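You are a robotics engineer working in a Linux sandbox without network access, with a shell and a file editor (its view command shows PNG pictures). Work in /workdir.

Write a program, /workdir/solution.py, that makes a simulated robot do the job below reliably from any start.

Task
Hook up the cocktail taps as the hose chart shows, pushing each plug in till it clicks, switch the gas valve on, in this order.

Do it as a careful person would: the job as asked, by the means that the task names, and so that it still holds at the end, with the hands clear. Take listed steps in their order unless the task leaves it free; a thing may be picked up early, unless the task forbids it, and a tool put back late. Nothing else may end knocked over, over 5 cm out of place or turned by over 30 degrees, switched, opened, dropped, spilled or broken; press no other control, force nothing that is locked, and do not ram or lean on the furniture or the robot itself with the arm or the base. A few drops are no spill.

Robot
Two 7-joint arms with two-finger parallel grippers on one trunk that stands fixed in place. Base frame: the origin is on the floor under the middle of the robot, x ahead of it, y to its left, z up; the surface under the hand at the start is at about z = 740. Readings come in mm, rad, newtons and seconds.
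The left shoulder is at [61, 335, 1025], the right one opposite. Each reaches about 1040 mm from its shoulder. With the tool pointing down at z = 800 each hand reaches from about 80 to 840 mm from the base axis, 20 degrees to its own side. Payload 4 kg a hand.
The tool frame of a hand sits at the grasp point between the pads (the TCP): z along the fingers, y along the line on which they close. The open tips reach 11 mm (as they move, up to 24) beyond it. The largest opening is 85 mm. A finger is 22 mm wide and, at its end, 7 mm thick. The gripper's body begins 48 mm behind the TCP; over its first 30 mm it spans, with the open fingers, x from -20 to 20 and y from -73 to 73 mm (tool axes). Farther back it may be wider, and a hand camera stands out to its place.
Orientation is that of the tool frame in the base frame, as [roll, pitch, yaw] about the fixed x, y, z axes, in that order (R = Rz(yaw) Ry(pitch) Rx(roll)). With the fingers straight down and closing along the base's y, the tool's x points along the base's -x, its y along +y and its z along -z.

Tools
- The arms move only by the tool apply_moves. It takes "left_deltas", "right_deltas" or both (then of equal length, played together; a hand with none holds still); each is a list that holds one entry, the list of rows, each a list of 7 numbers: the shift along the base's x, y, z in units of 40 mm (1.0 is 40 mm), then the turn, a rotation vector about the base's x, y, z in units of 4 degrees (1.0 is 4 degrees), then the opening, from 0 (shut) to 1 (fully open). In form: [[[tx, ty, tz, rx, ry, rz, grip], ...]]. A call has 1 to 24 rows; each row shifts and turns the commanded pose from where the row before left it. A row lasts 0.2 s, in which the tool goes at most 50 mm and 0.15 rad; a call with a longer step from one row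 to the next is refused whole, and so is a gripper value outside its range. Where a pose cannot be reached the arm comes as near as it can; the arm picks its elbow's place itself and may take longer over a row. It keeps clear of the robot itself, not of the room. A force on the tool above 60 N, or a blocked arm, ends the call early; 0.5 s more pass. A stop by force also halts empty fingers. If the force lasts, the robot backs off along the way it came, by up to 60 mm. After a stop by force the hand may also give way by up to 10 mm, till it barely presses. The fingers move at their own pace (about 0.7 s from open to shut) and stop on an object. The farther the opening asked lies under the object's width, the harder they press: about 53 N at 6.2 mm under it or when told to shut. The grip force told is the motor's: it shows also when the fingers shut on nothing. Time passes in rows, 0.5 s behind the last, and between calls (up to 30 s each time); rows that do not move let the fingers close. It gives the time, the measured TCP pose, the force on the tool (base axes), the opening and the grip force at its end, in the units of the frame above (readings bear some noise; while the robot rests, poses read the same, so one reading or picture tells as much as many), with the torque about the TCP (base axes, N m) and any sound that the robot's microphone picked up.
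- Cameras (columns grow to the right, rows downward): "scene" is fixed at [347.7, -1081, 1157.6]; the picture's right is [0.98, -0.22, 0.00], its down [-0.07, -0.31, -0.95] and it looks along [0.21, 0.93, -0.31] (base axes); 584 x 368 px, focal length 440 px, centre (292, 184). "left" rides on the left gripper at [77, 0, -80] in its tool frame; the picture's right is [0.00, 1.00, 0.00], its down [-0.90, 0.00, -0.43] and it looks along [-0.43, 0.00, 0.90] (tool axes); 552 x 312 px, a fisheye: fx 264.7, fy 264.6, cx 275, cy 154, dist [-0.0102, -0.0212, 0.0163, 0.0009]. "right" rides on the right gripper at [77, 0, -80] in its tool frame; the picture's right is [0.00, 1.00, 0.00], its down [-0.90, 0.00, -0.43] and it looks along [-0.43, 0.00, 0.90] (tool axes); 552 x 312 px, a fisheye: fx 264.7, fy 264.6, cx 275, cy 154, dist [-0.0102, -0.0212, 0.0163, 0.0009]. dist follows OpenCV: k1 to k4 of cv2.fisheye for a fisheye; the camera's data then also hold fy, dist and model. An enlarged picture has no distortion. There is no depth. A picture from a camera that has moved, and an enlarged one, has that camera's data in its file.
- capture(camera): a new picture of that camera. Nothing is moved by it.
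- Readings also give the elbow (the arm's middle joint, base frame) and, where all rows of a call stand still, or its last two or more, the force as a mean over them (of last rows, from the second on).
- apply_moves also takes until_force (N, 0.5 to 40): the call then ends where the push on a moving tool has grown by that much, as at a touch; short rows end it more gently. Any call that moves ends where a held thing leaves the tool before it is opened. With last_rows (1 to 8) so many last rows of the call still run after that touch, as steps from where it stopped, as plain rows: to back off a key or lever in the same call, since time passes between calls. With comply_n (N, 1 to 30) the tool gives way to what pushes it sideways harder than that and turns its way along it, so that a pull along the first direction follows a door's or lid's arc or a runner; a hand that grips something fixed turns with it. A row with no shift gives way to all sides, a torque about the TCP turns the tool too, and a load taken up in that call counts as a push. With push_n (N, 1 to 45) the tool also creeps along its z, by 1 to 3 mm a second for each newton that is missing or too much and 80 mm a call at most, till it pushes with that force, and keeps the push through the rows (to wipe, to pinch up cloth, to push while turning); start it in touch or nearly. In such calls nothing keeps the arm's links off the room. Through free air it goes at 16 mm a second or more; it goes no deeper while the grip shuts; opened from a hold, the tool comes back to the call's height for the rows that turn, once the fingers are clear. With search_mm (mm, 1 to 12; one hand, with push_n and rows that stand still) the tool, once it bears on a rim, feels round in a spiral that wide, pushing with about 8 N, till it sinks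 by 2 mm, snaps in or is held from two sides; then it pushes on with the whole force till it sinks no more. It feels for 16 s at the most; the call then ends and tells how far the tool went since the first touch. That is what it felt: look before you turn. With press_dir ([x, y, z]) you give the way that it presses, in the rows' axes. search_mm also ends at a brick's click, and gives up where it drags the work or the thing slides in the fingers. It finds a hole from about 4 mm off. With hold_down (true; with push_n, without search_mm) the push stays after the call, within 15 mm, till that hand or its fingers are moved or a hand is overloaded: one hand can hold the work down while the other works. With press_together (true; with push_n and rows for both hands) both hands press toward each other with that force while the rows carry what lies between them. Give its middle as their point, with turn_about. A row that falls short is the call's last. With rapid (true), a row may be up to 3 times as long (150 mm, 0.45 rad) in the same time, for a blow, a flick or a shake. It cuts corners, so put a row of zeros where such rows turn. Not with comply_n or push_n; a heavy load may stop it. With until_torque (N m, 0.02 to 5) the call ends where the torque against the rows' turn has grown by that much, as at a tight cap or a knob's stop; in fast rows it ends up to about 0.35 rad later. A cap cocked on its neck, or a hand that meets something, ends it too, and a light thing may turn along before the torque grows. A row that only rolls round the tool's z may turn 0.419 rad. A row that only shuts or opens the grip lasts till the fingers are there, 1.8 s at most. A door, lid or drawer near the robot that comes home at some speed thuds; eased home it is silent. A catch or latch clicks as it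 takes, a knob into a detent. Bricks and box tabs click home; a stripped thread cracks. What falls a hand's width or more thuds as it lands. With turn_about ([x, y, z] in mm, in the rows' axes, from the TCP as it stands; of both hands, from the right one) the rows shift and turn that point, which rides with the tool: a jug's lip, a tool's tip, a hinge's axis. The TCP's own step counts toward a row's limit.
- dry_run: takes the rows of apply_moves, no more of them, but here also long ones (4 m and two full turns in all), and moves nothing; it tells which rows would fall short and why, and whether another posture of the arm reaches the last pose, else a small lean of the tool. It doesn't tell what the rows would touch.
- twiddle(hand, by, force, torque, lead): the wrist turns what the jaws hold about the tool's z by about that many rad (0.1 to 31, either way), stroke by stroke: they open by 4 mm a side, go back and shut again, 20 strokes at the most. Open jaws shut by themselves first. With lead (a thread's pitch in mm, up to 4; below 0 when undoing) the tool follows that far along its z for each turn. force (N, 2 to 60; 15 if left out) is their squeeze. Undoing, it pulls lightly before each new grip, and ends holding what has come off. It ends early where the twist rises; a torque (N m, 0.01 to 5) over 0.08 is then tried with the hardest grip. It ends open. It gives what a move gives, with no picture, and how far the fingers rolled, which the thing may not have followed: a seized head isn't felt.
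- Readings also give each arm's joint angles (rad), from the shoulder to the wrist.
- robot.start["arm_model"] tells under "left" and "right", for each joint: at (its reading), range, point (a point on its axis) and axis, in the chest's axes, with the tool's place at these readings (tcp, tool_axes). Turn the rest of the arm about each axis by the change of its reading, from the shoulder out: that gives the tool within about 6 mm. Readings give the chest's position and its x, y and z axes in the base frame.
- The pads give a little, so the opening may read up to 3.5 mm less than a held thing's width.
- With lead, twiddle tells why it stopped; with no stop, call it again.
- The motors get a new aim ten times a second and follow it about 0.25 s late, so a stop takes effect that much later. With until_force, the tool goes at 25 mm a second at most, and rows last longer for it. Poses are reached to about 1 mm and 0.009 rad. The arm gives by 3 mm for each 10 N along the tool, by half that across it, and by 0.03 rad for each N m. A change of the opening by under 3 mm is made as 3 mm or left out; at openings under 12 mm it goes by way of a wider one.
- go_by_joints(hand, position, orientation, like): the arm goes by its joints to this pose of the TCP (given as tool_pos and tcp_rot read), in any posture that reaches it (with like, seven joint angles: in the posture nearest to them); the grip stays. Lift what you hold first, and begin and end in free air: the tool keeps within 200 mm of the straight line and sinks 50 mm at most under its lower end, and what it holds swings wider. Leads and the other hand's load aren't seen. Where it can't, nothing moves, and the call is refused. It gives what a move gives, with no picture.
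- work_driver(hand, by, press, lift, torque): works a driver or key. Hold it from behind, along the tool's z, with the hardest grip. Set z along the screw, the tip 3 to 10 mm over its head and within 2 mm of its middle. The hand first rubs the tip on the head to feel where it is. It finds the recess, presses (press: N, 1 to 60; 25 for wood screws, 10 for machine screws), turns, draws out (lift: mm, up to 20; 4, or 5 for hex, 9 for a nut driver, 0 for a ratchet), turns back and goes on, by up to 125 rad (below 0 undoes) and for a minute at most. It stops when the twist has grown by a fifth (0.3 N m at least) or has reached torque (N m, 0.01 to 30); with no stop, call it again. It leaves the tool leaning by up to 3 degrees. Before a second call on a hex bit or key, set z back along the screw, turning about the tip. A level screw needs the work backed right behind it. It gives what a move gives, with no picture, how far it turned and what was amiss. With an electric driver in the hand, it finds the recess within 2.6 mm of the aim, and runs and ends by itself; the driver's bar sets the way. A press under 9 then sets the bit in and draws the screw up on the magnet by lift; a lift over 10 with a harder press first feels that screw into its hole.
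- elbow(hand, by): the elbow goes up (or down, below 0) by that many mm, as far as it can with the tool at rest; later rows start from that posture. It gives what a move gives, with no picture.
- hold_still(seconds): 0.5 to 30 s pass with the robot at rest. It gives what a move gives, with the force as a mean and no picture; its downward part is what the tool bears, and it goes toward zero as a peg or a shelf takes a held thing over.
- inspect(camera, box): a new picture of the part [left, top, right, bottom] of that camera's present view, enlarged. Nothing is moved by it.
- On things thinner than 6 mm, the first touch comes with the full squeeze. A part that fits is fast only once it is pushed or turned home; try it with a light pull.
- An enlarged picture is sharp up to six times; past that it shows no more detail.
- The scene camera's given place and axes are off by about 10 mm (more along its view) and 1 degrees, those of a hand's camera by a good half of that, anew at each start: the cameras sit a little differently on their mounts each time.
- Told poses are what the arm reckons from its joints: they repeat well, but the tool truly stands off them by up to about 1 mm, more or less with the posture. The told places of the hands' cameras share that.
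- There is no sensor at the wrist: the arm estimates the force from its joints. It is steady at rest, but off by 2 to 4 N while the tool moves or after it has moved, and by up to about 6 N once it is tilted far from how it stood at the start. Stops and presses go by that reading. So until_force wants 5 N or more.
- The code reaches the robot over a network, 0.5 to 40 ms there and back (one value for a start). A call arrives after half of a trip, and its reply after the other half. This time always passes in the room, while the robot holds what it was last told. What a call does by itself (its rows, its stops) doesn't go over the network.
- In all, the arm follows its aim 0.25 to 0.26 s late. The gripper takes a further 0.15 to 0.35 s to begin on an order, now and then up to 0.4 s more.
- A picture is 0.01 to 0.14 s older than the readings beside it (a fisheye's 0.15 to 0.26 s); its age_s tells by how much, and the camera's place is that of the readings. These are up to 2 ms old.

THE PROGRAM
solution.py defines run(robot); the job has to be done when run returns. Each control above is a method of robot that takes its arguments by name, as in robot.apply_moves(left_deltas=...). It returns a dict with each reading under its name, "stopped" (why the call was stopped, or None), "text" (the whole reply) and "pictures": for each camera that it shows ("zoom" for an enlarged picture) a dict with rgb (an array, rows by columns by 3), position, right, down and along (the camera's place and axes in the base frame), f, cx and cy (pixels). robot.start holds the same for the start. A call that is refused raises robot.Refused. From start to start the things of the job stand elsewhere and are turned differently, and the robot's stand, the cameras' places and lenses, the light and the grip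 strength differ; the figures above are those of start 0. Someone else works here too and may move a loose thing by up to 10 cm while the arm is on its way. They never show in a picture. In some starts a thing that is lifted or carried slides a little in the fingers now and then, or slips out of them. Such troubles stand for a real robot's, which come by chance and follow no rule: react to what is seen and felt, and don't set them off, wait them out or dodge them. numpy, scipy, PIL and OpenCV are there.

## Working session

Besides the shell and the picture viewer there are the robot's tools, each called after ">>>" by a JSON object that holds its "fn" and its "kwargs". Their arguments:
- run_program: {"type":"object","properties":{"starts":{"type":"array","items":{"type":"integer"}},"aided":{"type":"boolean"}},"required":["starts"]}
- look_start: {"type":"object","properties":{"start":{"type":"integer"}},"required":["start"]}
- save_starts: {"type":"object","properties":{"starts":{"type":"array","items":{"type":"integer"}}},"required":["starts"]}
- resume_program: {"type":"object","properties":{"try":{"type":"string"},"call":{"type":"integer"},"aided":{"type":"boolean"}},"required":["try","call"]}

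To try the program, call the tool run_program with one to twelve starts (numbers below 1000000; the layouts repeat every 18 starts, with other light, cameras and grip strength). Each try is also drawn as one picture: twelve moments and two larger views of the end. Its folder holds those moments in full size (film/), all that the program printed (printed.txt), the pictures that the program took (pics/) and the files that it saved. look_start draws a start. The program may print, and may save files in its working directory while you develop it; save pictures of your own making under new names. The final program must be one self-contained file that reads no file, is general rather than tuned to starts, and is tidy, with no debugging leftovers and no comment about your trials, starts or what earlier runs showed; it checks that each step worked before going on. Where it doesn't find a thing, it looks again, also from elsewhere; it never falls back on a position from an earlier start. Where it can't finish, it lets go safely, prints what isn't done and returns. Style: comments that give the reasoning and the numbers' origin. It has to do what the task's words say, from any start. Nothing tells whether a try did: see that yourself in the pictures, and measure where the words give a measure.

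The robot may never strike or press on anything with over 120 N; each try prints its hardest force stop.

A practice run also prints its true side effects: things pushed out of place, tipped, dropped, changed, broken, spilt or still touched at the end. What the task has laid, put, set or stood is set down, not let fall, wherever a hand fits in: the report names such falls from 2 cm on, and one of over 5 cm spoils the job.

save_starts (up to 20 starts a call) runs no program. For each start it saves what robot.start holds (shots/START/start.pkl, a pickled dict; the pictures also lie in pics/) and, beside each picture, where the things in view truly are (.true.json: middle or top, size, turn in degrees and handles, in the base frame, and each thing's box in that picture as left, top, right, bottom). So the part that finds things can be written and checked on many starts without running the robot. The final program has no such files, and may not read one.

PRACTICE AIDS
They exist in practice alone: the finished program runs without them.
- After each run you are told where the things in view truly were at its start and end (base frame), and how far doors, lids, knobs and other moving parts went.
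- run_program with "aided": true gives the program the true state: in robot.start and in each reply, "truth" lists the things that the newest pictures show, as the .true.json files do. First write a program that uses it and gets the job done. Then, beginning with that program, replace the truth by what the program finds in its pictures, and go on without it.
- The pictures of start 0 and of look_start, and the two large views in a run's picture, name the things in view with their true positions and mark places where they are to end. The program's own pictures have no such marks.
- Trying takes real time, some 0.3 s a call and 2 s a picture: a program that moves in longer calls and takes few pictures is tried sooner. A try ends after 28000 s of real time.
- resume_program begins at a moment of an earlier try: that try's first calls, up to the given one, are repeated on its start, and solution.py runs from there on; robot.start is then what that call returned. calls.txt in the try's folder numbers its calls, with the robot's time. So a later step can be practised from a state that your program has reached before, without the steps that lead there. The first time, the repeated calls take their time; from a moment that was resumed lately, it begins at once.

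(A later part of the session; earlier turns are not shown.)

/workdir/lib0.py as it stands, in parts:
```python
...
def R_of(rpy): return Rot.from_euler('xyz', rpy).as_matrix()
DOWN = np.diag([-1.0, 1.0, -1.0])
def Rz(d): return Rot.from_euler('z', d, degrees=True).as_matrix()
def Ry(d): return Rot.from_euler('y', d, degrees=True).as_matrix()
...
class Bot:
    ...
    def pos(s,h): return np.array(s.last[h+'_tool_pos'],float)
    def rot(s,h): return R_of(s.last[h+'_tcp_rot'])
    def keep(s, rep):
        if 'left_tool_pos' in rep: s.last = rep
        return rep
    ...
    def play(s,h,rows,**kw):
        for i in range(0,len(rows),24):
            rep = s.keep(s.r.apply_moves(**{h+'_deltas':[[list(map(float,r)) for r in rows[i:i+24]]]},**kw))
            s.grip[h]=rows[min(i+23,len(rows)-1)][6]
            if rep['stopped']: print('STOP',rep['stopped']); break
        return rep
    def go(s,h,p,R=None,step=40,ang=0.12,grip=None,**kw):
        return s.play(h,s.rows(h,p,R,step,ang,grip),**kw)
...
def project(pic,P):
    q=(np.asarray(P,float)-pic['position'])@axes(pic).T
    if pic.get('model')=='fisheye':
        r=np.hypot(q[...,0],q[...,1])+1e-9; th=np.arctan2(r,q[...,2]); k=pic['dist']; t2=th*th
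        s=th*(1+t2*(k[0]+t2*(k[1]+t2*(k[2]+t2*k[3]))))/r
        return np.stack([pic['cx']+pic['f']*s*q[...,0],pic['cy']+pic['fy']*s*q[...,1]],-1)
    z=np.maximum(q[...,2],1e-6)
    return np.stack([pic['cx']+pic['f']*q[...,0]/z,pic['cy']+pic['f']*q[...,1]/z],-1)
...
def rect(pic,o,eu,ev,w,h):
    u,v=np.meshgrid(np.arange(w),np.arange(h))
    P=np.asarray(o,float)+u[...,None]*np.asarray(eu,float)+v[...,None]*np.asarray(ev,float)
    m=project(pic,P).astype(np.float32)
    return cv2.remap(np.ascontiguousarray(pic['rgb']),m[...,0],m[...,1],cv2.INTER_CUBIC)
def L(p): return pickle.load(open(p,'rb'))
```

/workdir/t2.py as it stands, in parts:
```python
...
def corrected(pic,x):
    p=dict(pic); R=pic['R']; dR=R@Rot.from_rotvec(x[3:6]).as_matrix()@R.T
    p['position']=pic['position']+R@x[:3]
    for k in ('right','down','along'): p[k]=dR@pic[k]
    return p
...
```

View /workdir/v/a.png

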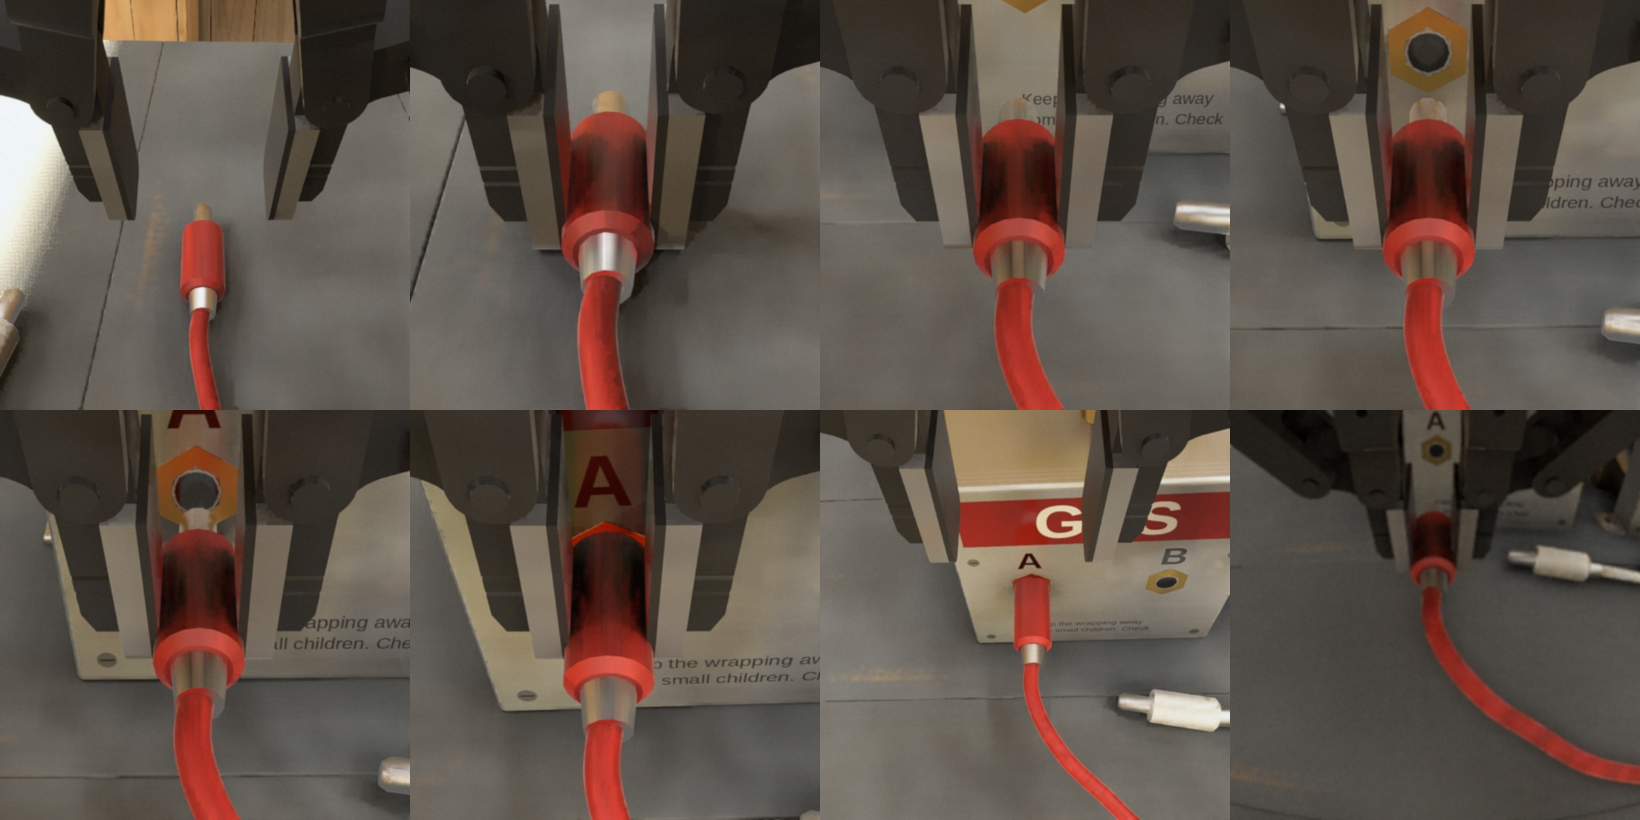

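View /workdir/runs/006_start3/film.png

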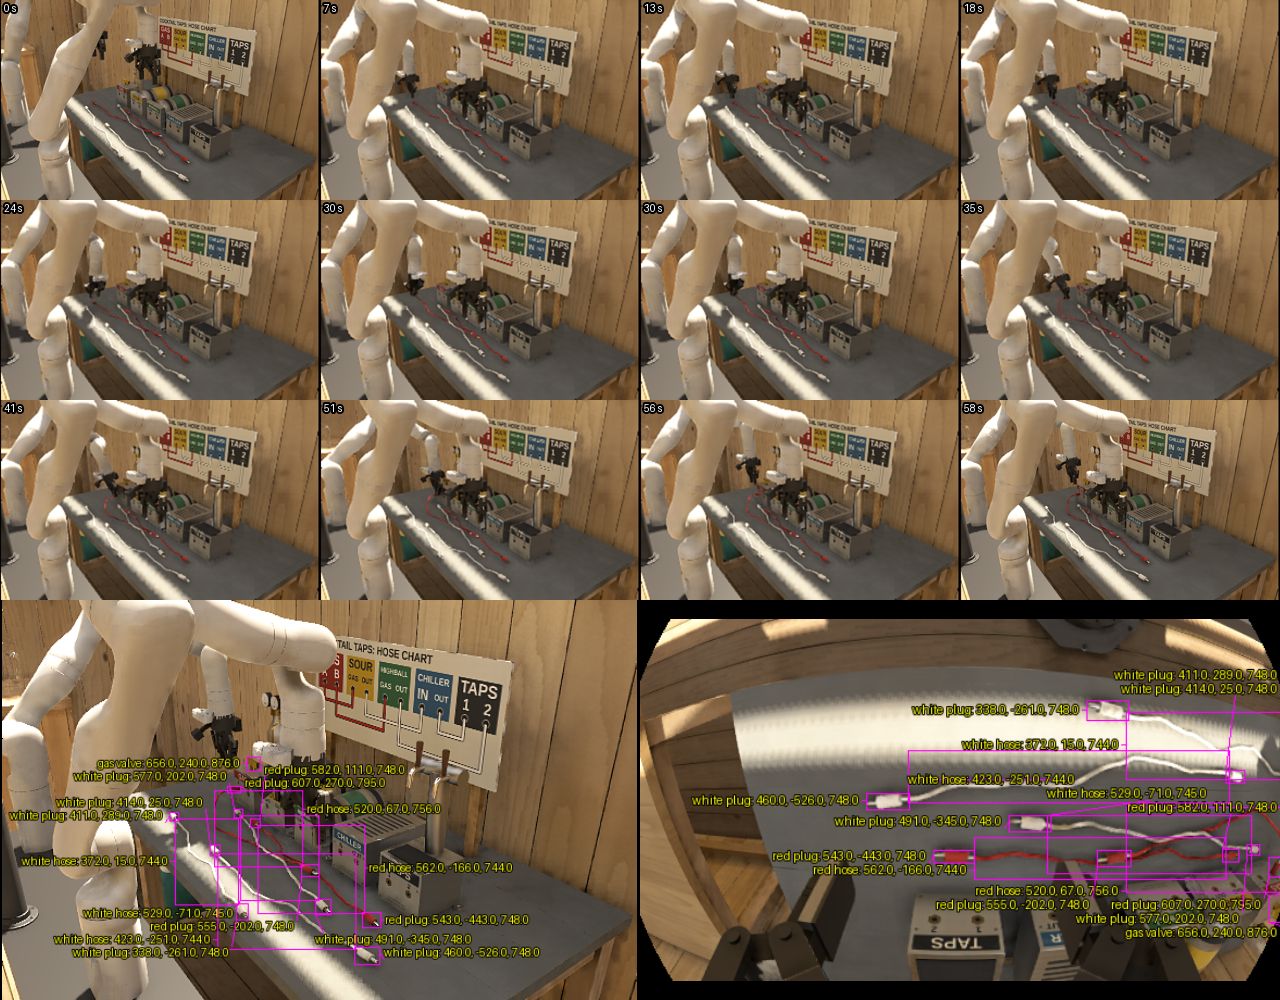

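```bash
cd /workdir; cat > t3.py <<'EOF'
from lib0 import *
from scipy.optimize import least_squares
s=L('shots/3/start.pkl')
def fk(m,q):
    R=np.eye(3); t=np.zeros(3); pts=[]
    for a,p,d in zip(m['axis'],m['point'],np.asarray(q)-m['at']):
        pts.append(R@p+t); a=np.array(a)/np.linalg.norm(a)
        Q=Rot.from_rotvec(a*d).as_matrix(); t=t+R@(p-Q@p); R=R@Q
    return R@m['tcp']+t+[0,0,1024.8], R@np.array(m['tool_axes']).T, np.array(pts)+[0,0,1024.8]
def ik(m,p,R,like,w=np.array([1,1,1,1,1,1,.2])):
    lo,hi=np.array(m['range']).T; lo=lo+0.1; hi=hi-0.1
    def res(q):
        a,B,_=fk(m,q); return np.r_[a-p,200*Rot.from_matrix(B@R.T).as_rotvec(),w*(q-like)]
    r=least_squares(res,np.clip(like,lo+.01,hi-.01),bounds=(lo,hi))
    return r.x,np.linalg.norm(r.fun[:6])
if __name__=='__main__':
  np.set_printoptions(suppress=True,linewidth=150)
  for h,sg in (('left',1),('right',-1)):
    m=s['arm_model'][h]
    print(fk(m,m['at'])[0], s[h+'_tool_pos'])
    like=np.array([-0.5,0.7,-1.2,1.5,0.7-np.pi,-1.3,-0.7])
    for x,y,z,yaw in [(400,250,1000,0),(220,300,766,90),(220,450,766,90),(650,300,766,90),(650,100,766,90),(250,0,766,90),(250,0,766,-90),(500,-100,766,-90),(600,-100,766,-90),(400,800,800,90),(500,370,813,0),(700,220,813,0),(700,50,813,0),(600,-120,813,0),(500,-180,813,0),(650,340,880,-90)]:
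        R=Rz(yaw*sg)@Ry(-12)@DOWN
        q,e=ik(m,np.array([x,y*sg,z]),R,like); print(h,(x,y*sg,z,yaw*sg),q.round(2),round(e,1),fk(m,q)[2][3].round())
EOF
python3 t3.py
```

```text
[ 440.9  131.3 1086. ] [440.9, 131.4, 1086.1]
left (400, 250, 1000, 0) [-0.93  0.54 -1.73  2.   -2.39 -1.18 -1.07] 0.0 [ 177.  508. 1388.]
left (220, 300, 766, 90) [ 0.12  0.65 -0.5   2.43 -2.32 -0.61 -2.95] 45.7 [ 312.  305. 1361.]
left (220, 450, 766, 90) [-1.18  1.3  -1.5   2.43 -1.84 -1.51 -2.79] 50.8 [ 202.  708. 1144.]
left (650, 300, 766, 90) [-0.21  1.15 -0.84  1.23 -2.11 -1.26 -2.32] 0.0 [ 431.  418. 1202.]
left (650, 100, 766, 90) [ 0.18  1.26 -0.85  0.9  -2.15 -1.43 -2.45] 0.0 [ 454.  264. 1158.]
left (250, 0, 766, 90) [ 1.    0.74 -0.17  1.88 -2.84 -0.75 -2.95] 0.0 [ 216.   95. 1337.]
left (250, 0, 766, -90) [ 0.17  1.11 -1.26  2.23 -1.61 -0.91 -0.8 ] 0.0 [ 431.  275. 1216.]
left (500, -100, 766, -90) [ 0.22  1.2  -1.05  1.34 -2.13 -0.98  0.23] 0.0 [ 443.  252. 1181.]
left (600, -100, 766, -90) [ 0.27  1.3  -1.02  0.94 -2.25 -1.14  0.55] 0.0 [ 452.  232. 1143.]
left (400, 800, 800, 90) [-1.27  0.94 -0.73  1.51 -2.18 -0.91 -1.38] 0.0 [ 152.  654. 1277.]
left (500, 370, 813, 0) [-0.8   0.86 -1.08  2.04 -1.91 -0.78 -1.  ] 0.0 [ 273.  562. 1304.]
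left (700, 220, 813, 0) [-0.23  1.09 -0.94  1.26 -2.11 -1.06 -0.81] 0.0 [ 420.  421. 1223.]
left (700, 50, 813, 0) [ 0.13  1.18 -0.92  0.98 -2.11 -1.18 -0.94] 0.0 [ 444.  288. 1191.]
left (600, -120, 813, 0) [ 0.46  1.2  -0.92  0.9  -2.08 -1.27 -1.2 ] 0.0 [ 413.  162. 1180.]
left (500, -180, 813, 0) [ 0.59  1.17 -0.94  1.02 -2.05 -1.28 -1.45] 0.0 [ 384.  120. 1193.]
left (650, 340, 880, -90) [-0.55  1.06 -1.07  1.15 -2.45 -1.31  1.21] 0.0 [ 366.  528. 1235.]
[ 461.6 -287.1 1072.2] [461.7, -287.0, 1072.3]
right (400, -250, 1000, 0) [-0.93  0.54 -1.73  2.   -2.39 -1.18 -1.07] 0.0 [ 177. -508. 1388.]
right (220, -300, 766, -90) [ 0.12  0.65 -0.5   2.43 -2.32 -0.61 -2.95] 45.6 [ 312. -305. 1361.]
right (220, -450, 766, -90) [-1.18  1.3  -1.5   2.43 -1.84 -1.51 -2.79] 50.8 [ 202. -708. 1144.]
right (650, -300, 766, -90) [-0.21  1.15 -0.84  1.23 -2.11 -1.26 -2.32] 0.0 [ 431. -418. 1202.]
right (650, -100, 766, -90) [ 0.18  1.26 -0.85  0.9  -2.15 -1.43 -2.45] 0.0 [ 454. -264. 1158.]
right (250, 0, 766, -90) [ 1.    0.74 -0.17  1.88 -2.84 -0.75 -2.95] 0.0 [ 216.  -95. 1337.]
right (250, 0, 766, 90) [ 0.17  1.11 -1.26  2.23 -1.61 -0.91 -0.8 ] 0.0 [ 431. -275. 1216.]
right (500, 100, 766, 90) [ 0.22  1.2  -1.05  1.34 -2.13 -0.98  0.23] 0.0 [ 443. -252. 1181.]
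right (600, 100, 766, 90) [ 0.27  1.3  -1.02  0.94 -2.25 -1.14  0.55] 0.0 [ 452. -232. 1143.]
right (400, -800, 800, -90) [-1.27  0.94 -0.73  1.51 -2.18 -0.91 -1.38] 0.0 [ 152. -654. 1277.]
right (500, -370, 813, 0) [-0.8   0.86 -1.08  2.04 -1.91 -0.78 -1.  ] 0.0 [ 273. -562. 1304.]
right (700, -220, 813, 0) [-0.23  1.09 -0.94  1.26 -2.11 -1.06 -0.81] 0.0 [ 420. -422. 1223.]
right (700, -50, 813, 0) [ 0.13  1.18 -0.92  0.98 -2.11 -1.18 -0.94] 0.0 [ 444. -288. 1191.]
right (600, 120, 813, 0) [ 0.46  1.2  -0.92  0.9  -2.08 -1.27 -1.2 ] 0.0 [ 413. -162. 1180.]
right (500, 180, 813, 0) [ 0.6   1.17 -0.94  1.02 -2.05 -1.28 -1.45] 0.0 [ 384. -120. 1193.]
right (650, -340, 880, 90) [-0.55  1.06 -1.07  1.15 -2.45 -1.31  1.21] 0.0 [ 366. -529. 1235.]
```

```bash
cd /workdir; cat > solution.py <<'EOF'
import sys, os, time
sys.path.insert(0,'/workdir')
from lib0 import *
def run(robot):
    b=Bot(robot); t0=time.time()
    like=[-0.93,0.54,-1.73,2.,-2.39,-1.18,-1.07]
    def eul(R): return [float(v) for v in Rot.from_matrix(R).as_euler('xyz')]
    for h,sg in (('right',-1),('left',1)):
        try:
            rep=b.keep(robot.go_by_joints(hand=h,position=[400,300*sg,1100],orientation=eul(DOWN),like=like))
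            print(h,rep['time_s'],rep[h+'_joint angles'],rep[h+'_tool_pos'],rep['stopped'],[l for l in rep['text'].split('\n') if not l.startswith(('left_','right_','chest','time_s'))])
        except robot.Refused as e: print('refused',e)
    b.go('right',[300,-700,1050])
    h='left'; sg=1
    for x,y,z,yaw in [(400,250,1000,0),(300,300,830,90),(550,300,830,90),(520,370,830,0),(400,100,830,90),(400,700,830,90),(520,200,830,0),(500,-100,830,-90),(520,-100,830,0),(300,0,830,-120),(400,250,1000,0),(220,330,830,90),(700,-400,900,0)]:
        R=Rz(yaw*sg)@Ry(-12)@DOWN; p=np.array([x,y*sg,z])
        rows=b.rows(h,p,R,step=48,ang=0.145)
        t1=time.time(); d=robot.dry_run(**{h+'_deltas':[[list(map(float,r)) for r in rows[:24]]]})
        if x in (300,220,700): print('DRY',{k:v for k,v in d.items() if k not in('pictures',)},round(time.time()-t1,2))
        if x==700: break
        rep=b.play(h,rows)
        print((x,y,z,yaw),rep['time_s'],len(rows),rep[h+'_joint angles'],rep[h+'_elbow'],(b.pos(h)-p).round(1),round(time.time()-t0))
EOF
```

```text
(no output)
```

>>> {"fn": "run_program", "kwargs": {"starts": [2]}}

```text
start 2: the program ran to its end; ended at 49 s after 28 calls; force stops 0; side effects: none; picture: runs/007_start2/film.png
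truly, at the start (base frame, mm): red hose middle [677.0, -210.0, 744.0]; red plug middle [687.0, 67.0, 748.0], turned -3.0 degrees; red plug middle [667.0, -488.0, 748.0], turned -3.0 degrees; red hose middle [539.0, -112.0, 746.0]; red plug middle [527.0, 163.0, 748.0], turned -171.0 degrees; red plug middle [507.0, -385.0, 748.0], turned -22.0 degrees; white hose middle [617.0, -84.0, 744.0]; white plug middle [631.0, 193.0, 748.0], turned -3.0 degrees; white plug middle [603.0, -361.0, 748.0], turned -25.0 degrees; white hose middle [537.0, -297.0, 744.0]; white plug middle [475.0, -27.0, 748.0], turned -91.0 degrees; white plug middle [594.0, -568.0, 748.0], turned 8.0 degrees; white hose middle [485.0, -190.0, 744.0]; white plug middle [482.0, 87.0, 748.0], turned 6.0 degrees; white plug middle [469.0, -467.0, 748.0], turned 177.0 degrees; gas valve middle [756.0, 190.0, 876.0], turned to 0.0 degrees (shut 0.0, open 90.0)
truly, at the end (base frame, mm): red hose middle [677.0, -210.0, 744.0]; red plug middle [687.0, 67.0, 748.0], turned -3.0 degrees; red plug middle [667.0, -488.0, 748.0], turned -3.0 degrees; red hose middle [539.0, -112.0, 746.0]; red plug middle [527.0, 163.0, 748.0], turned -171.0 degrees; red plug middle [507.0, -385.0, 748.0], turned -22.0 degrees; white hose middle [617.0, -84.0, 744.0]; white plug middle [631.0, 193.0, 748.0], turned -3.0 degrees; white plug middle [603.0, -361.0, 748.0], turned -25.0 degrees; white hose middle [537.0, -297.0, 744.0]; white plug middle [475.0, -27.0, 748.0], turned -91.0 degrees; white plug middle [594.0, -568.0, 748.0], turned 8.0 degrees; white hose middle [485.0, -190.0, 744.0]; white plug middle [482.0, 87.0, 748.0], turned 6.0 degrees; white plug middle [469.0, -467.0, 748.0], turned 177.0 degrees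; gas valve middle [756.0, 190.0, 876.0], turned to 0.0 degrees (shut 0.0, open 90.0)
truly, parts that move: gas valve turns from 0 (shut) to 90 (open) degrees: 0 at the start, 0 to 0 on the way, 0 at the end
stopped': None, 'text': 'every row is in reach', 'every row is in reach': ''} 0.12
(300, 300, 830, 90) 17.9 11 [-0.22, 0.454, -0.773, 2.393, -2.32, -0.709, -2.801] [235.0, 377.1, 1405.0] [ 0.3 -1.1  0. ] 31
(550, 300, 830, 90) 19.6 6 [-0.225, 0.827, -0.707, 1.606, -2.334, -1.096, -2.368] [358.1, 405.1, 1312.9] [ 0.7  1.  -0.2] 34
(520, 370, 830, 0) 22.4 11 [-0.792, 0.85, -1.096, 1.96, -2.002, -0.826, -0.908] [273.1, 558.9, 1307.0] [-0.7 -0.2 -0.1] 39
(400, 100, 830, 90) 25.1 11 [0.457, 0.651, -0.384, 1.806, -2.658, -0.929, -2.686] [290.1, 223.0, 1360.9] [ 0.3  0.6 -0.8] 43
(400, 700, 830, 90) 29.0 13 [-0.937, 0.654, -0.316, 1.77, -2.562, -0.688, -1.321] [205.9, 538.1, 1360.0] [ 1.1 -0.6  1.1] 50
(520, 200, 830, 0) 32.5 11 [-0.168, 0.688, -0.716, 1.906, -2.25, -0.674, -1.094] [318.8, 381.1, 1353.1] [-0.8  2.   0.4] 55
(500, -100, 830, -90) 35.4 11 [0.209, 1.138, -1.138, 1.295, -2.18, -1.117, 0.258] [433.2, 260.0, 1207.0] [ 0.1 -1.  -0.3] 60
(520, -100, 830, 0) 38.9 11 [0.51, 0.972, -0.674, 1.248, -2.307, -1.07, -1.333] [365.0, 167.2, 1265.2] [ 0.  -0.7 -0.5] 66
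DRY {'stopped': None, 'text': 'every row is in reach', 'every row is in reach': ''} 0.33
(300, 0, 830, -120) 42.4 15 [0.014, 1.002, -1.325, 2.0, -2.093, -0.941, 0.284] [410.9, 335.0, 1257.1] [-0.6  0.3  0.4] 72
(400, 250, 1000, 0) 46.0 15 [-0.986, 0.253, -1.48, 1.997, -2.724, -0.969, -0.682] [105.0, 418.9, 1433.9] [-0.2 -1.5  0.2] 77
DRY {'stopped': None, 'text': 'left hand would fall short: row 10, 11 (row 10: joint 4 at its end (1 is at the shoulder); short by 23.0 mm and 0.14 rad; no clear posture reaches the last pose from here; it does with the tool turned by [-0.192, 0.175, 0.035] rad about the base axes)', 'left hand would fall short': 'row 10, 11 (row 10: joint 4 at its end (1 is at the shoulder); short by 23.0 mm and 0.14 rad; no clear posture reaches the last pose from here; it does with the tool turned by [-0.192, 0.175, 0.035] rad about the base axes)'} 0.67
(220, 330, 830, 90) 49.1 11 [-0.576, 0.305, -1.166, 2.531, -2.363, -0.717, -2.529] [157.0, 403.9, 1428.0] [ 33.2 -13.8  29.9] 83
DRY {'stopped': None, 'text': 'left hand would fall short: row 14, 15, 16, 17, 18 (row 14: joint 4 at its end (1 is at the shoulder); short by 47.0 mm and 0.07 rad; no clear posture reaches the last pose from here)', 'left hand would fall short': 'row 14, 15, 16, 17, 18 (row 14: joint 4 at its end (1 is at the shoulder); short by 47.0 mm and 0.07 rad; no clear posture reaches the last pose from here)'} 0.28
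```

```bash
cd /workdir; head -c 2500 runs/007_start2/printed.txt
```

```text
refused it found no way there; nothing moved
left 10.9 [-0.969, 0.559, -1.73, 1.59, -2.588, -1.637, -0.744] [399.3, 300.1, 1099.6] None []
(400, 250, 1000, 0) 15.1 3 [-0.942, 0.496, -1.689, 1.995, -2.438, -1.141, -1.007] [164.2, 495.1, 1397.9] [-0.1  0.   0.5] 27
DRY {'stopped': None, 'text': 'every row is in reach', 'every row is in reach': ''} 0.12
(300, 300, 830, 90) 17.9 11 [-0.22, 0.454, -0.773, 2.393, -2.32, -0.709, -2.801] [235.0, 377.1, 1405.0] [ 0.3 -1.1  0. ] 31
(550, 300, 830, 90) 19.6 6 [-0.225, 0.827, -0.707, 1.606, -2.334, -1.096, -2.368] [358.1, 405.1, 1312.9] [ 0.7  1.  -0.2] 34
(520, 370, 830, 0) 22.4 11 [-0.792, 0.85, -1.096, 1.96, -2.002, -0.826, -0.908] [273.1, 558.9, 1307.0] [-0.7 -0.2 -0.1] 39
(400, 100, 830, 90) 25.1 11 [0.457, 0.651, -0.384, 1.806, -2.658, -0.929, -2.686] [290.1, 223.0, 1360.9] [ 0.3  0.6 -0.8] 43
(400, 700, 830, 90) 29.0 13 [-0.937, 0.654, -0.316, 1.77, -2.562, -0.688, -1.321] [205.9, 538.1, 1360.0] [ 1.1 -0.6  1.1] 50
(520, 200, 830, 0) 32.5 11 [-0.168, 0.688, -0.716, 1.906, -2.25, -0.674, -1.094] [318.8, 381.1, 1353.1] [-0.8  2.   0.4] 55
(500, -100, 830, -90) 35.4 11 [0.209, 1.138, -1.138, 1.295, -2.18, -1.117, 0.258] [433.2, 260.0, 1207.0] [ 0.1 -1.  -0.3] 60
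(520, -100, 830, 0) 38.9 11 [0.51, 0.972, -0.674, 1.248, -2.307, -1.07, -1.333] [365.0, 167.2, 1265.2] [ 0.  -0.7 -0.5] 66
DRY {'stopped': None, 'text': 'every row is in reach', 'every row is in reach': ''} 0.33
(300, 0, 830, -120) 42.4 15 [0.014, 1.002, -1.325, 2.0, -2.093, -0.941, 0.284] [410.9, 335.0, 1257.1] [-0.6  0.3  0.4] 72
(400, 250, 1000, 0) 46.0 15 [-0.986, 0.253, -1.48, 1.997, -2.724, -0.969, -0.682] [105.0, 418.9, 1433.9] [-0.2 -1.5  0.2] 77
DRY {'stopped': None, 'text': 'left hand would fall short: row 10, 11 (row 10: joint 4 at its end (1 is at the shoulder); short by 23.0 mm and 0.14 rad; no clear posture reaches the last pose from here; it does with the tool turned by [-0.192, 0.175, 0.035] rad about the base axes)', 'left hand would fall short': 'row 10, 11 (row 10: joint 4 at its end (1 is at the shoulder); short by 23.0 mm and 0.14 rad; no clear posture reaches the last pose from here; it does with the tool turned by [-0.192, 0.175, 0.035] rad about the base axes)'} 0.67
(220, 330, 830, 90) 49.1 11 [-0.576, 0.305, -1.166, 2.531, -2.363, -0.717, -2.529] [157.0, 403.9, 1428.0] [ 33.2 -13.8  29.9] 83
DRY {'stopped': None, 'text': 'left hand would fall short: row 14, 15, 16, 17, 18 (row 14: joint 4 at its end (1 is at the shoulder); short b
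```

```bash
cd /workdir; cat > t4.py <<'EOF'
from lib0 import *
from t2 import corrected
out=[]
for h,x in (('right',[6.3,2.9,-4.69,*np.radians([0.02,-0.08,-0.21])]),):
  for n in ('F','3'):
    p=L(f'runs/005_start3/{h}{n}.pkl'); c=corrected(p,np.array(x)); print({k:p[k] for k in('f','cx','cy')},p['rgb'].shape)
    im=p['rgb'][...,::-1].copy(); im=(255*(im/255.)**0.6).astype(np.uint8); K=3
    im=cv2.resize(im,None,fx=K,fy=K,interpolation=cv2.INTER_CUBIC)
    for sg in (1,-1):
        for y in (42.6,):
            P=np.array([[11,y*sg,11],[-11,y*sg,11],[-11,y*sg,-26.5],[11,y*sg,-26.5],[11,(y+7)*sg,11]])
            uv=(project(c,p['tcp']+P@p['R'].T)+0.5)*K-0.5
            for q in uv: cv2.circle(im,tuple(np.round(q).astype(int)),3,(0,0,255),-1)
    v0=int(project(c,p['tcp']+np.array([11,42,11])@p['R'].T)[1]*K)-60
    out.append(im[v0:v0+500])
cv2.imwrite('v/a.png',np.vstack(out)[::-1,::-1])
EOF
python3 t4.py
```

```text
{'f': 399.1, 'cx': 275.8, 'cy': 140.2} (552, 552, 3)
{'f': 414.6, 'cx': 275.8, 'cy': 275.8} (552, 552, 3)
```

View /workdir/v/a.png

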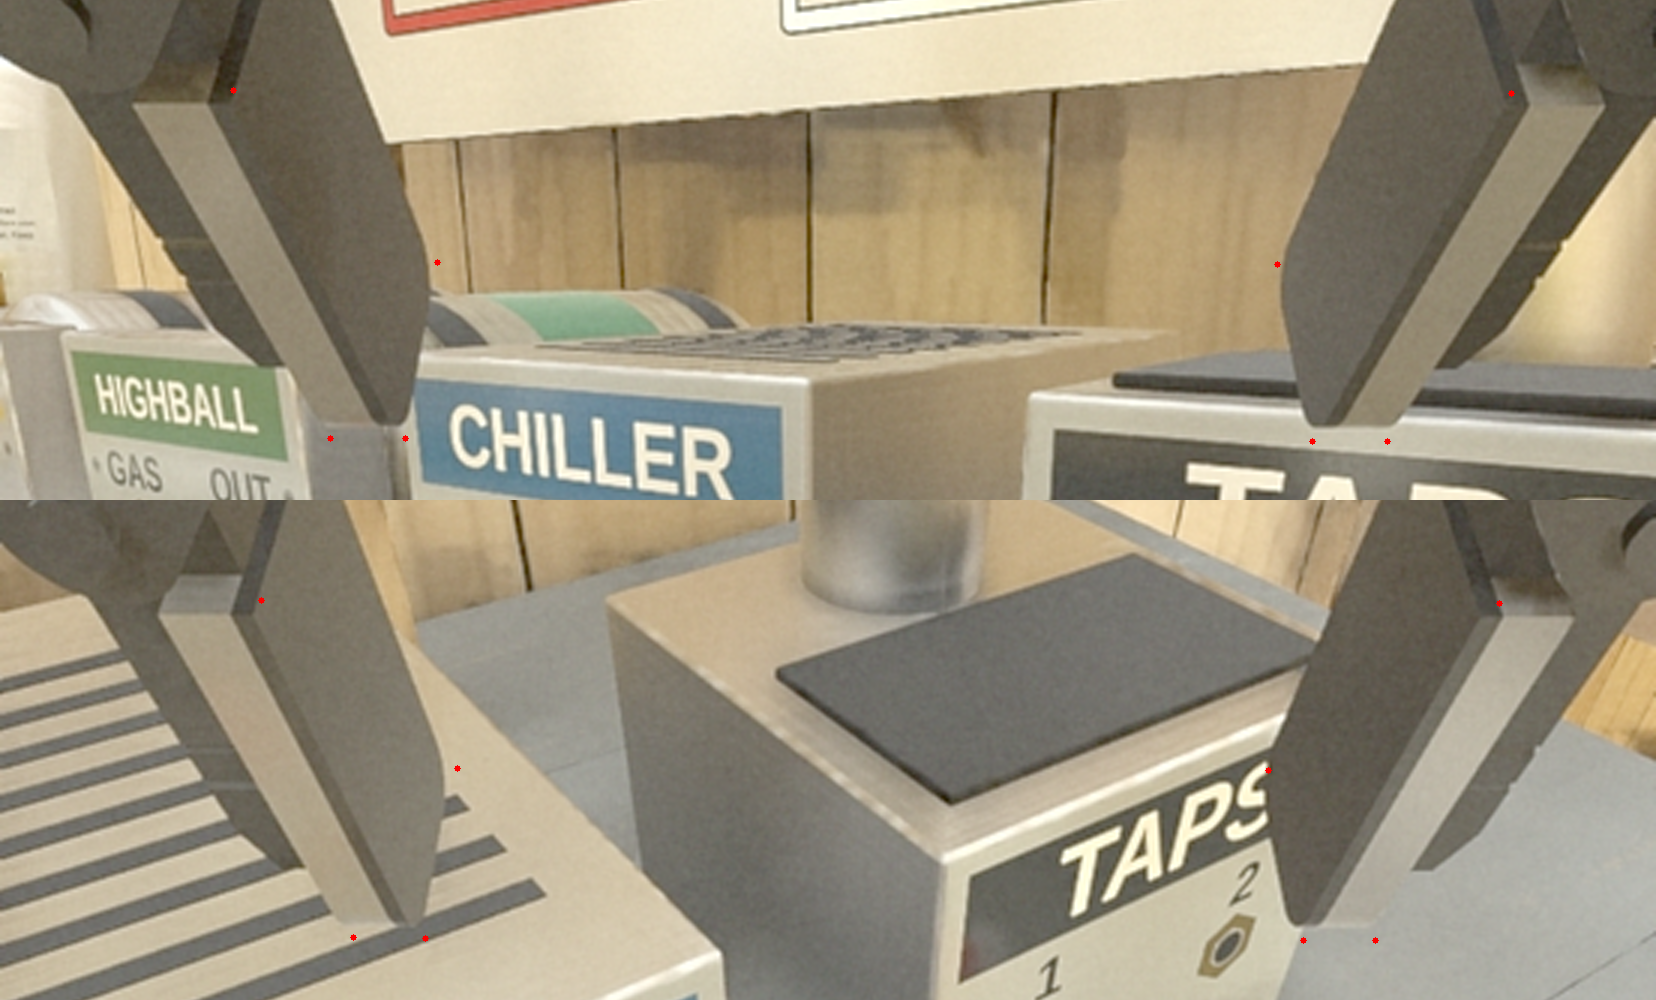

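```bash
cd /workdir; cat > t5.py <<'EOF'
from lib0 import *
from t2 import corrected
xr=np.array([6.3,2.9,-4.69,*np.radians([0.02,-0.08,-0.21])]); xl=np.array([3.7,-1.0,-6.5,*np.radians([0.26,0.28,-0.6])])
def grid(im,s,step,o=(0,0)):
    im=np.ascontiguousarray((255*(im[...,::-1]/255.)**0.7).astype(np.uint8))
    for u in np.arange(0,im.shape[1],step/s):
        cv2.line(im,(int(u),0),(int(u),8),(0,255,0),1); cv2.putText(im,str(int(round(u*s+o[0]))),(int(u)+2,18),0,0.35,(0,255,0))
    for v in np.arange(0,im.shape[0],step/s):
        cv2.line(im,(0,int(v)),(8,int(v)),(0,255,0),1); cv2.putText(im,str(int(round(o[1]-v*s))),(10,int(v)+4),0,0.35,(0,255,0))
    return im
vx,vy=656,240; s=0.4
a=grid(rect(corrected(L('runs/005_start3/left5.pkl'),xl),[vx-35.5,vy+80,900],[0,-s,0],[0,0,-s],800,420),s,20,(-80,900))
b=grid(rect(corrected(L('runs/005_start3/right5.pkl'),xr),[vx-35.5,vy-430,900],[0,-s,0],[0,0,-s],800,420),s,20,(430,900))
s=0.2
c=grid(rect(corrected(L('runs/006_start3/pre.pkl'),xl),[479+35,337+40,748],[0,-s,0],[-s,0,0],400,350),s,10,(-40,35))
s=0.5
d=grid(rect(corrected(L('runs/005_start3/left0.pkl'),xl),[vx+120,vy+100,857],[0,-s,0],[-s,0,0],400,350),s,20,(-100,120))
s=2.0
p=L('shots/3/start.pkl')['pictures']['scene']
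e=grid(rect(p,[vx+250,vy+500,740],[0,-s,0],[-s,0,0],800,350),s,100,(-500,250))
cv2.imwrite('v/a.png',np.vstack([np.hstack([a,b]),np.hstack([c,d,e])]))
for st in (0,3,5):
    p=L(f'shots/{st}/start.pkl')
    for h in('left','right'):
        R=R_of(p[h+'_tcp_rot']); c=p['pictures'][h]; print((R.T@(c['position']-p[h+'_tool_pos'])).round(2),(R.T@c['along']).round(4),(R.T@c['right']).round(4),c['f'],c['cx'],c['cy'])
EOF
python3 t5.py
```

```text
[ 76.7   -1.72 -79.2 ] [-4.294e-01  2.000e-04  9.031e-01] [8.e-04 1.e+00 1.e-04] 264.7 275.0 154.0
[ 76.7   -1.42 -78.7 ] [-0.4292  0.0011  0.9033] [ 2.0e-04  1.0e+00 -1.1e-03] 264.7 275.0 154.0
[ 76.     0.45 -79.6 ] [-0.43   -0.0011  0.9028] [-9.e-04  1.e+00  7.e-04] 264.7 275.0 154.0
[ 76.4    0.09 -79.1 ] [-4.308e-01 -1.000e-04  9.025e-01] [4.e-04 1.e+00 3.e-04] 264.7 275.0 154.0
[ 76.9   -0.89 -79.7 ] [-4.299e-01  1.000e-04  9.029e-01] [3.e-04 1.e+00 1.e-04] 264.7 275.0 154.0
[ 76.94  -0.88 -78.95] [-4.294e-01  6.000e-04  9.032e-01] [ 1.1e-03  1.0e+00 -1.0e-04] 264.7 275.0 154.0
```

View /workdir/v/a.png

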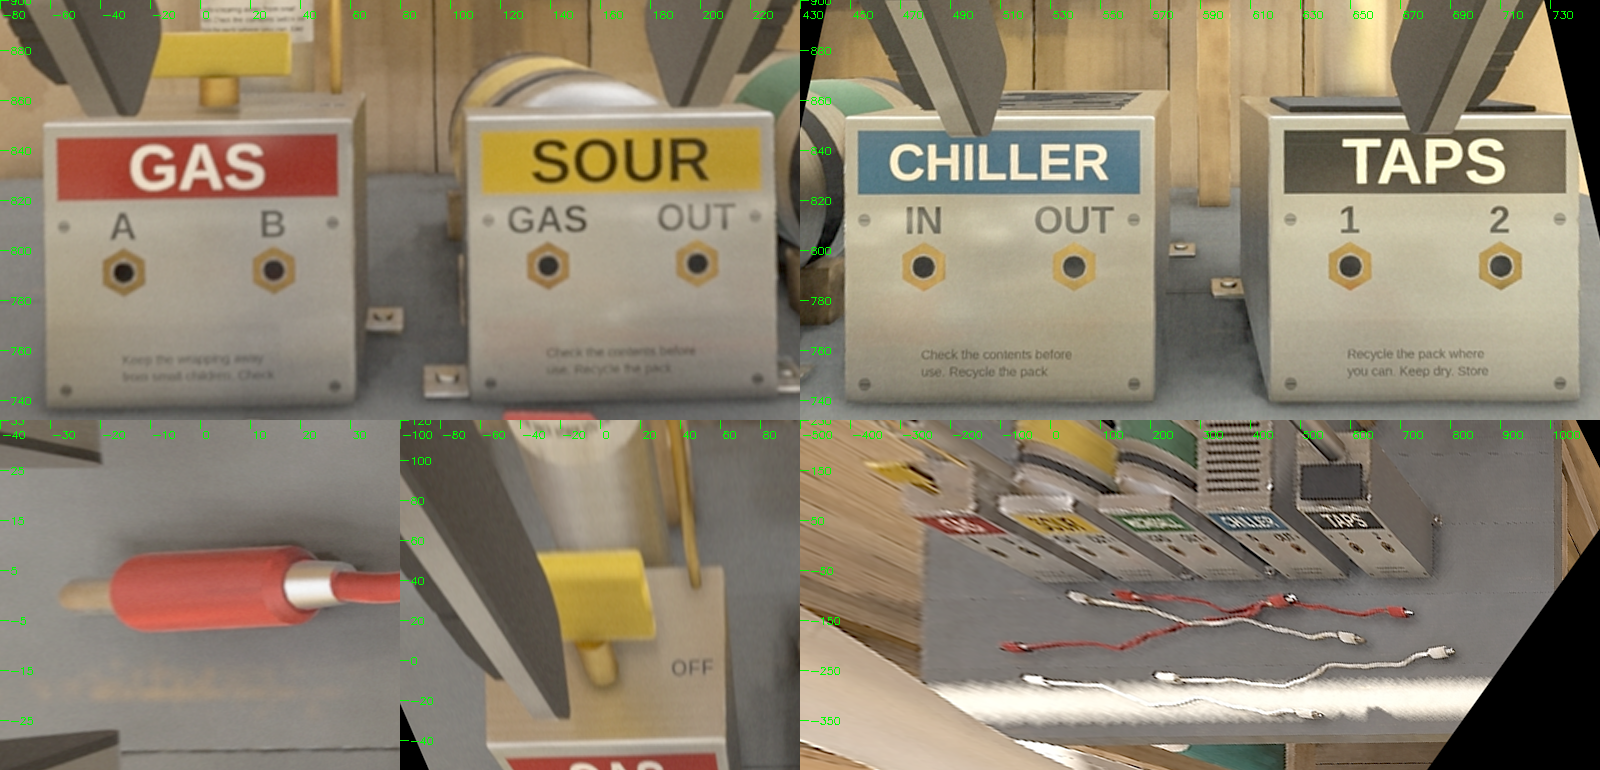

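```bash
cd /workdir; cat > t6.py <<'EOF'
from lib0 import *
np.set_printoptions(suppress=True,linewidth=150)
for run in ('005_start3','004_start0'):
  for h in('left','right'):
    for k in (0,2,3,4,6,7):
        c=L(f'runs/{run}/{h}{k}.pkl'); R=c['R']
        print(run,h,k,(c['position']-c['tcp']-R@[77,0,-80]).round(2),(R.T@(c['position']-c['tcp'])).round(2),(R.T@c['along']).round(4),(R.T@c['right']).round(4))
EOF
python3 t6.py
```

```text
005_start3 left 0 [ 0.78  0.32 -0.62] [ 76.41   0.32 -79.21] [-0.4311 -0.0011  0.9024] [-0.0008  1.      0.0009]
005_start3 left 2 [ 0.97  0.38 -0.52] [ 76.15  -0.25 -79.24] [-0.4303 -0.0002  0.9027] [0.0007 1.     0.0006]
005_start3 left 3 [ 0.95  0.56 -0.37] [ 76.48  -0.09 -78.96] [-0.4305 -0.0008  0.9026] [-0.0002  0.9999  0.0007]
005_start3 left 4 [ 1.21  0.64 -0.46] [ 76.47   0.64 -78.81] [-0.4316  0.0001  0.902 ] [0.0002 1.     0.0001]
005_start3 left 6 [ 0.92  0.41 -0.37] [ 76.89   0.87 -79.37] [-0.4297  0.0002  0.9031] [-0.0001  1.     -0.0004]
005_start3 left 7 [ 1.22  0.32 -0.65] [ 76.38   0.96 -79.16] [-0.4308 -0.0003  0.9024] [0.     1.     0.0004]
005_start3 right 0 [ 0.85  0.1  -0.83] [ 76.39   0.1  -78.98] [-0.4315  0.0007  0.9021] [ 0.0015  1.     -0.0001]
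005_start3 right 2 [ 0.89  0.55 -0.42] [ 76.1   -0.06 -79.33] [-0.4297 -0.0016  0.9029] [-0.0006  1.      0.0015]
005_start3 right 3 [ 0.63  0.18 -0.48] [ 76.9   -0.22 -79.22] [-0.4295  0.0006  0.9031] [ 0.0003  1.     -0.0005]
005_start3 right 4 [ 0.92  0.27 -0.75] [ 76.89   0.27 -78.82] [-0.4298 -0.0011  0.903 ] [0.0002 1.     0.0014]
005_start3 right 6 [ 0.77 -0.06 -0.68] [ 77.     0.39 -79.05] [-0.4308  0.0015  0.9024] [ 0.0007  1.     -0.0013]
005_start3 right 7 [ 0.82  0.03 -1.12] [ 76.65   0.49 -78.75] [-0.4311  0.0001  0.9023] [-0.      1.0001 -0.0001]
004_start0 left 0 [ 0.42 -1.37 -0.61] [ 76.75  -1.37 -79.3 ] [-0.4288  0.0012  0.9034] [ 0.001   1.     -0.0007]
004_start0 left 2 [ 0.23 -1.45 -0.73] [ 77.81  -1.32 -79.46] [-0.4304  0.0012  0.9026] [-0.0003  1.     -0.0014]
004_start0 left 3 [ 0.23 -1.56 -0.74] [ 78.02  -1.41 -79.98] [-0.4296  0.0024  0.903 ] [ 0.0002  1.     -0.0024]
004_start0 left 4 [ 0.32 -1.33 -0.14] [ 76.87  -1.32 -79.67] [-0.4285  0.0013  0.9036] [-0.0001  1.     -0.0016]
004_start0 left 6 [ 0.43 -1.57 -0.28] [ 76.31  -1.04 -78.92] [-0.4274  0.0001  0.9041] [0.0009 1.     0.0003]
004_start0 left 7 [ 0.4  -1.59 -1.  ] [ 76.06  -1.08 -78.72] [-0.4288  0.0002  0.9034] [0.0005 1.     0.    ]
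004_start0 right 0 [ 0.18 -1.27 -1.32] [ 77.16  -1.27 -78.68] [-0.4294  0.0019  0.9031] [ 0.0013  1.     -0.0014]
004_start0 right 2 [-0.03 -1.37 -1.04] [ 78.06  -1.1  -79.21] [-0.43    0.0007  0.9028] [-0.0003  1.     -0.001 ]
004_start0 right 3 [ 0.   -1.07 -1.14] [ 78.24  -0.88 -79.62] [-0.4309  0.0022  0.9024] [-0.0002  1.0001 -0.0026]
004_start0 right 4 [ 0.41 -1.07 -0.9 ] [ 77.34  -1.08 -79.08] [-0.4282  0.0022  0.9036] [ 0.0004  1.     -0.0022]
004_start0 right 6 [-0.17 -1.27 -1.22] [ 77.44  -1.14 -78.72] [-0.4289  0.0004  0.9034] [0.0015 0.9999 0.0003]
004_start0 right 7 [ 0.32 -1.32 -1.24] [ 76.34  -0.89 -78.54] [-0.4285  0.0004  0.9036] [ 0.0008  1.     -0.0001]
```

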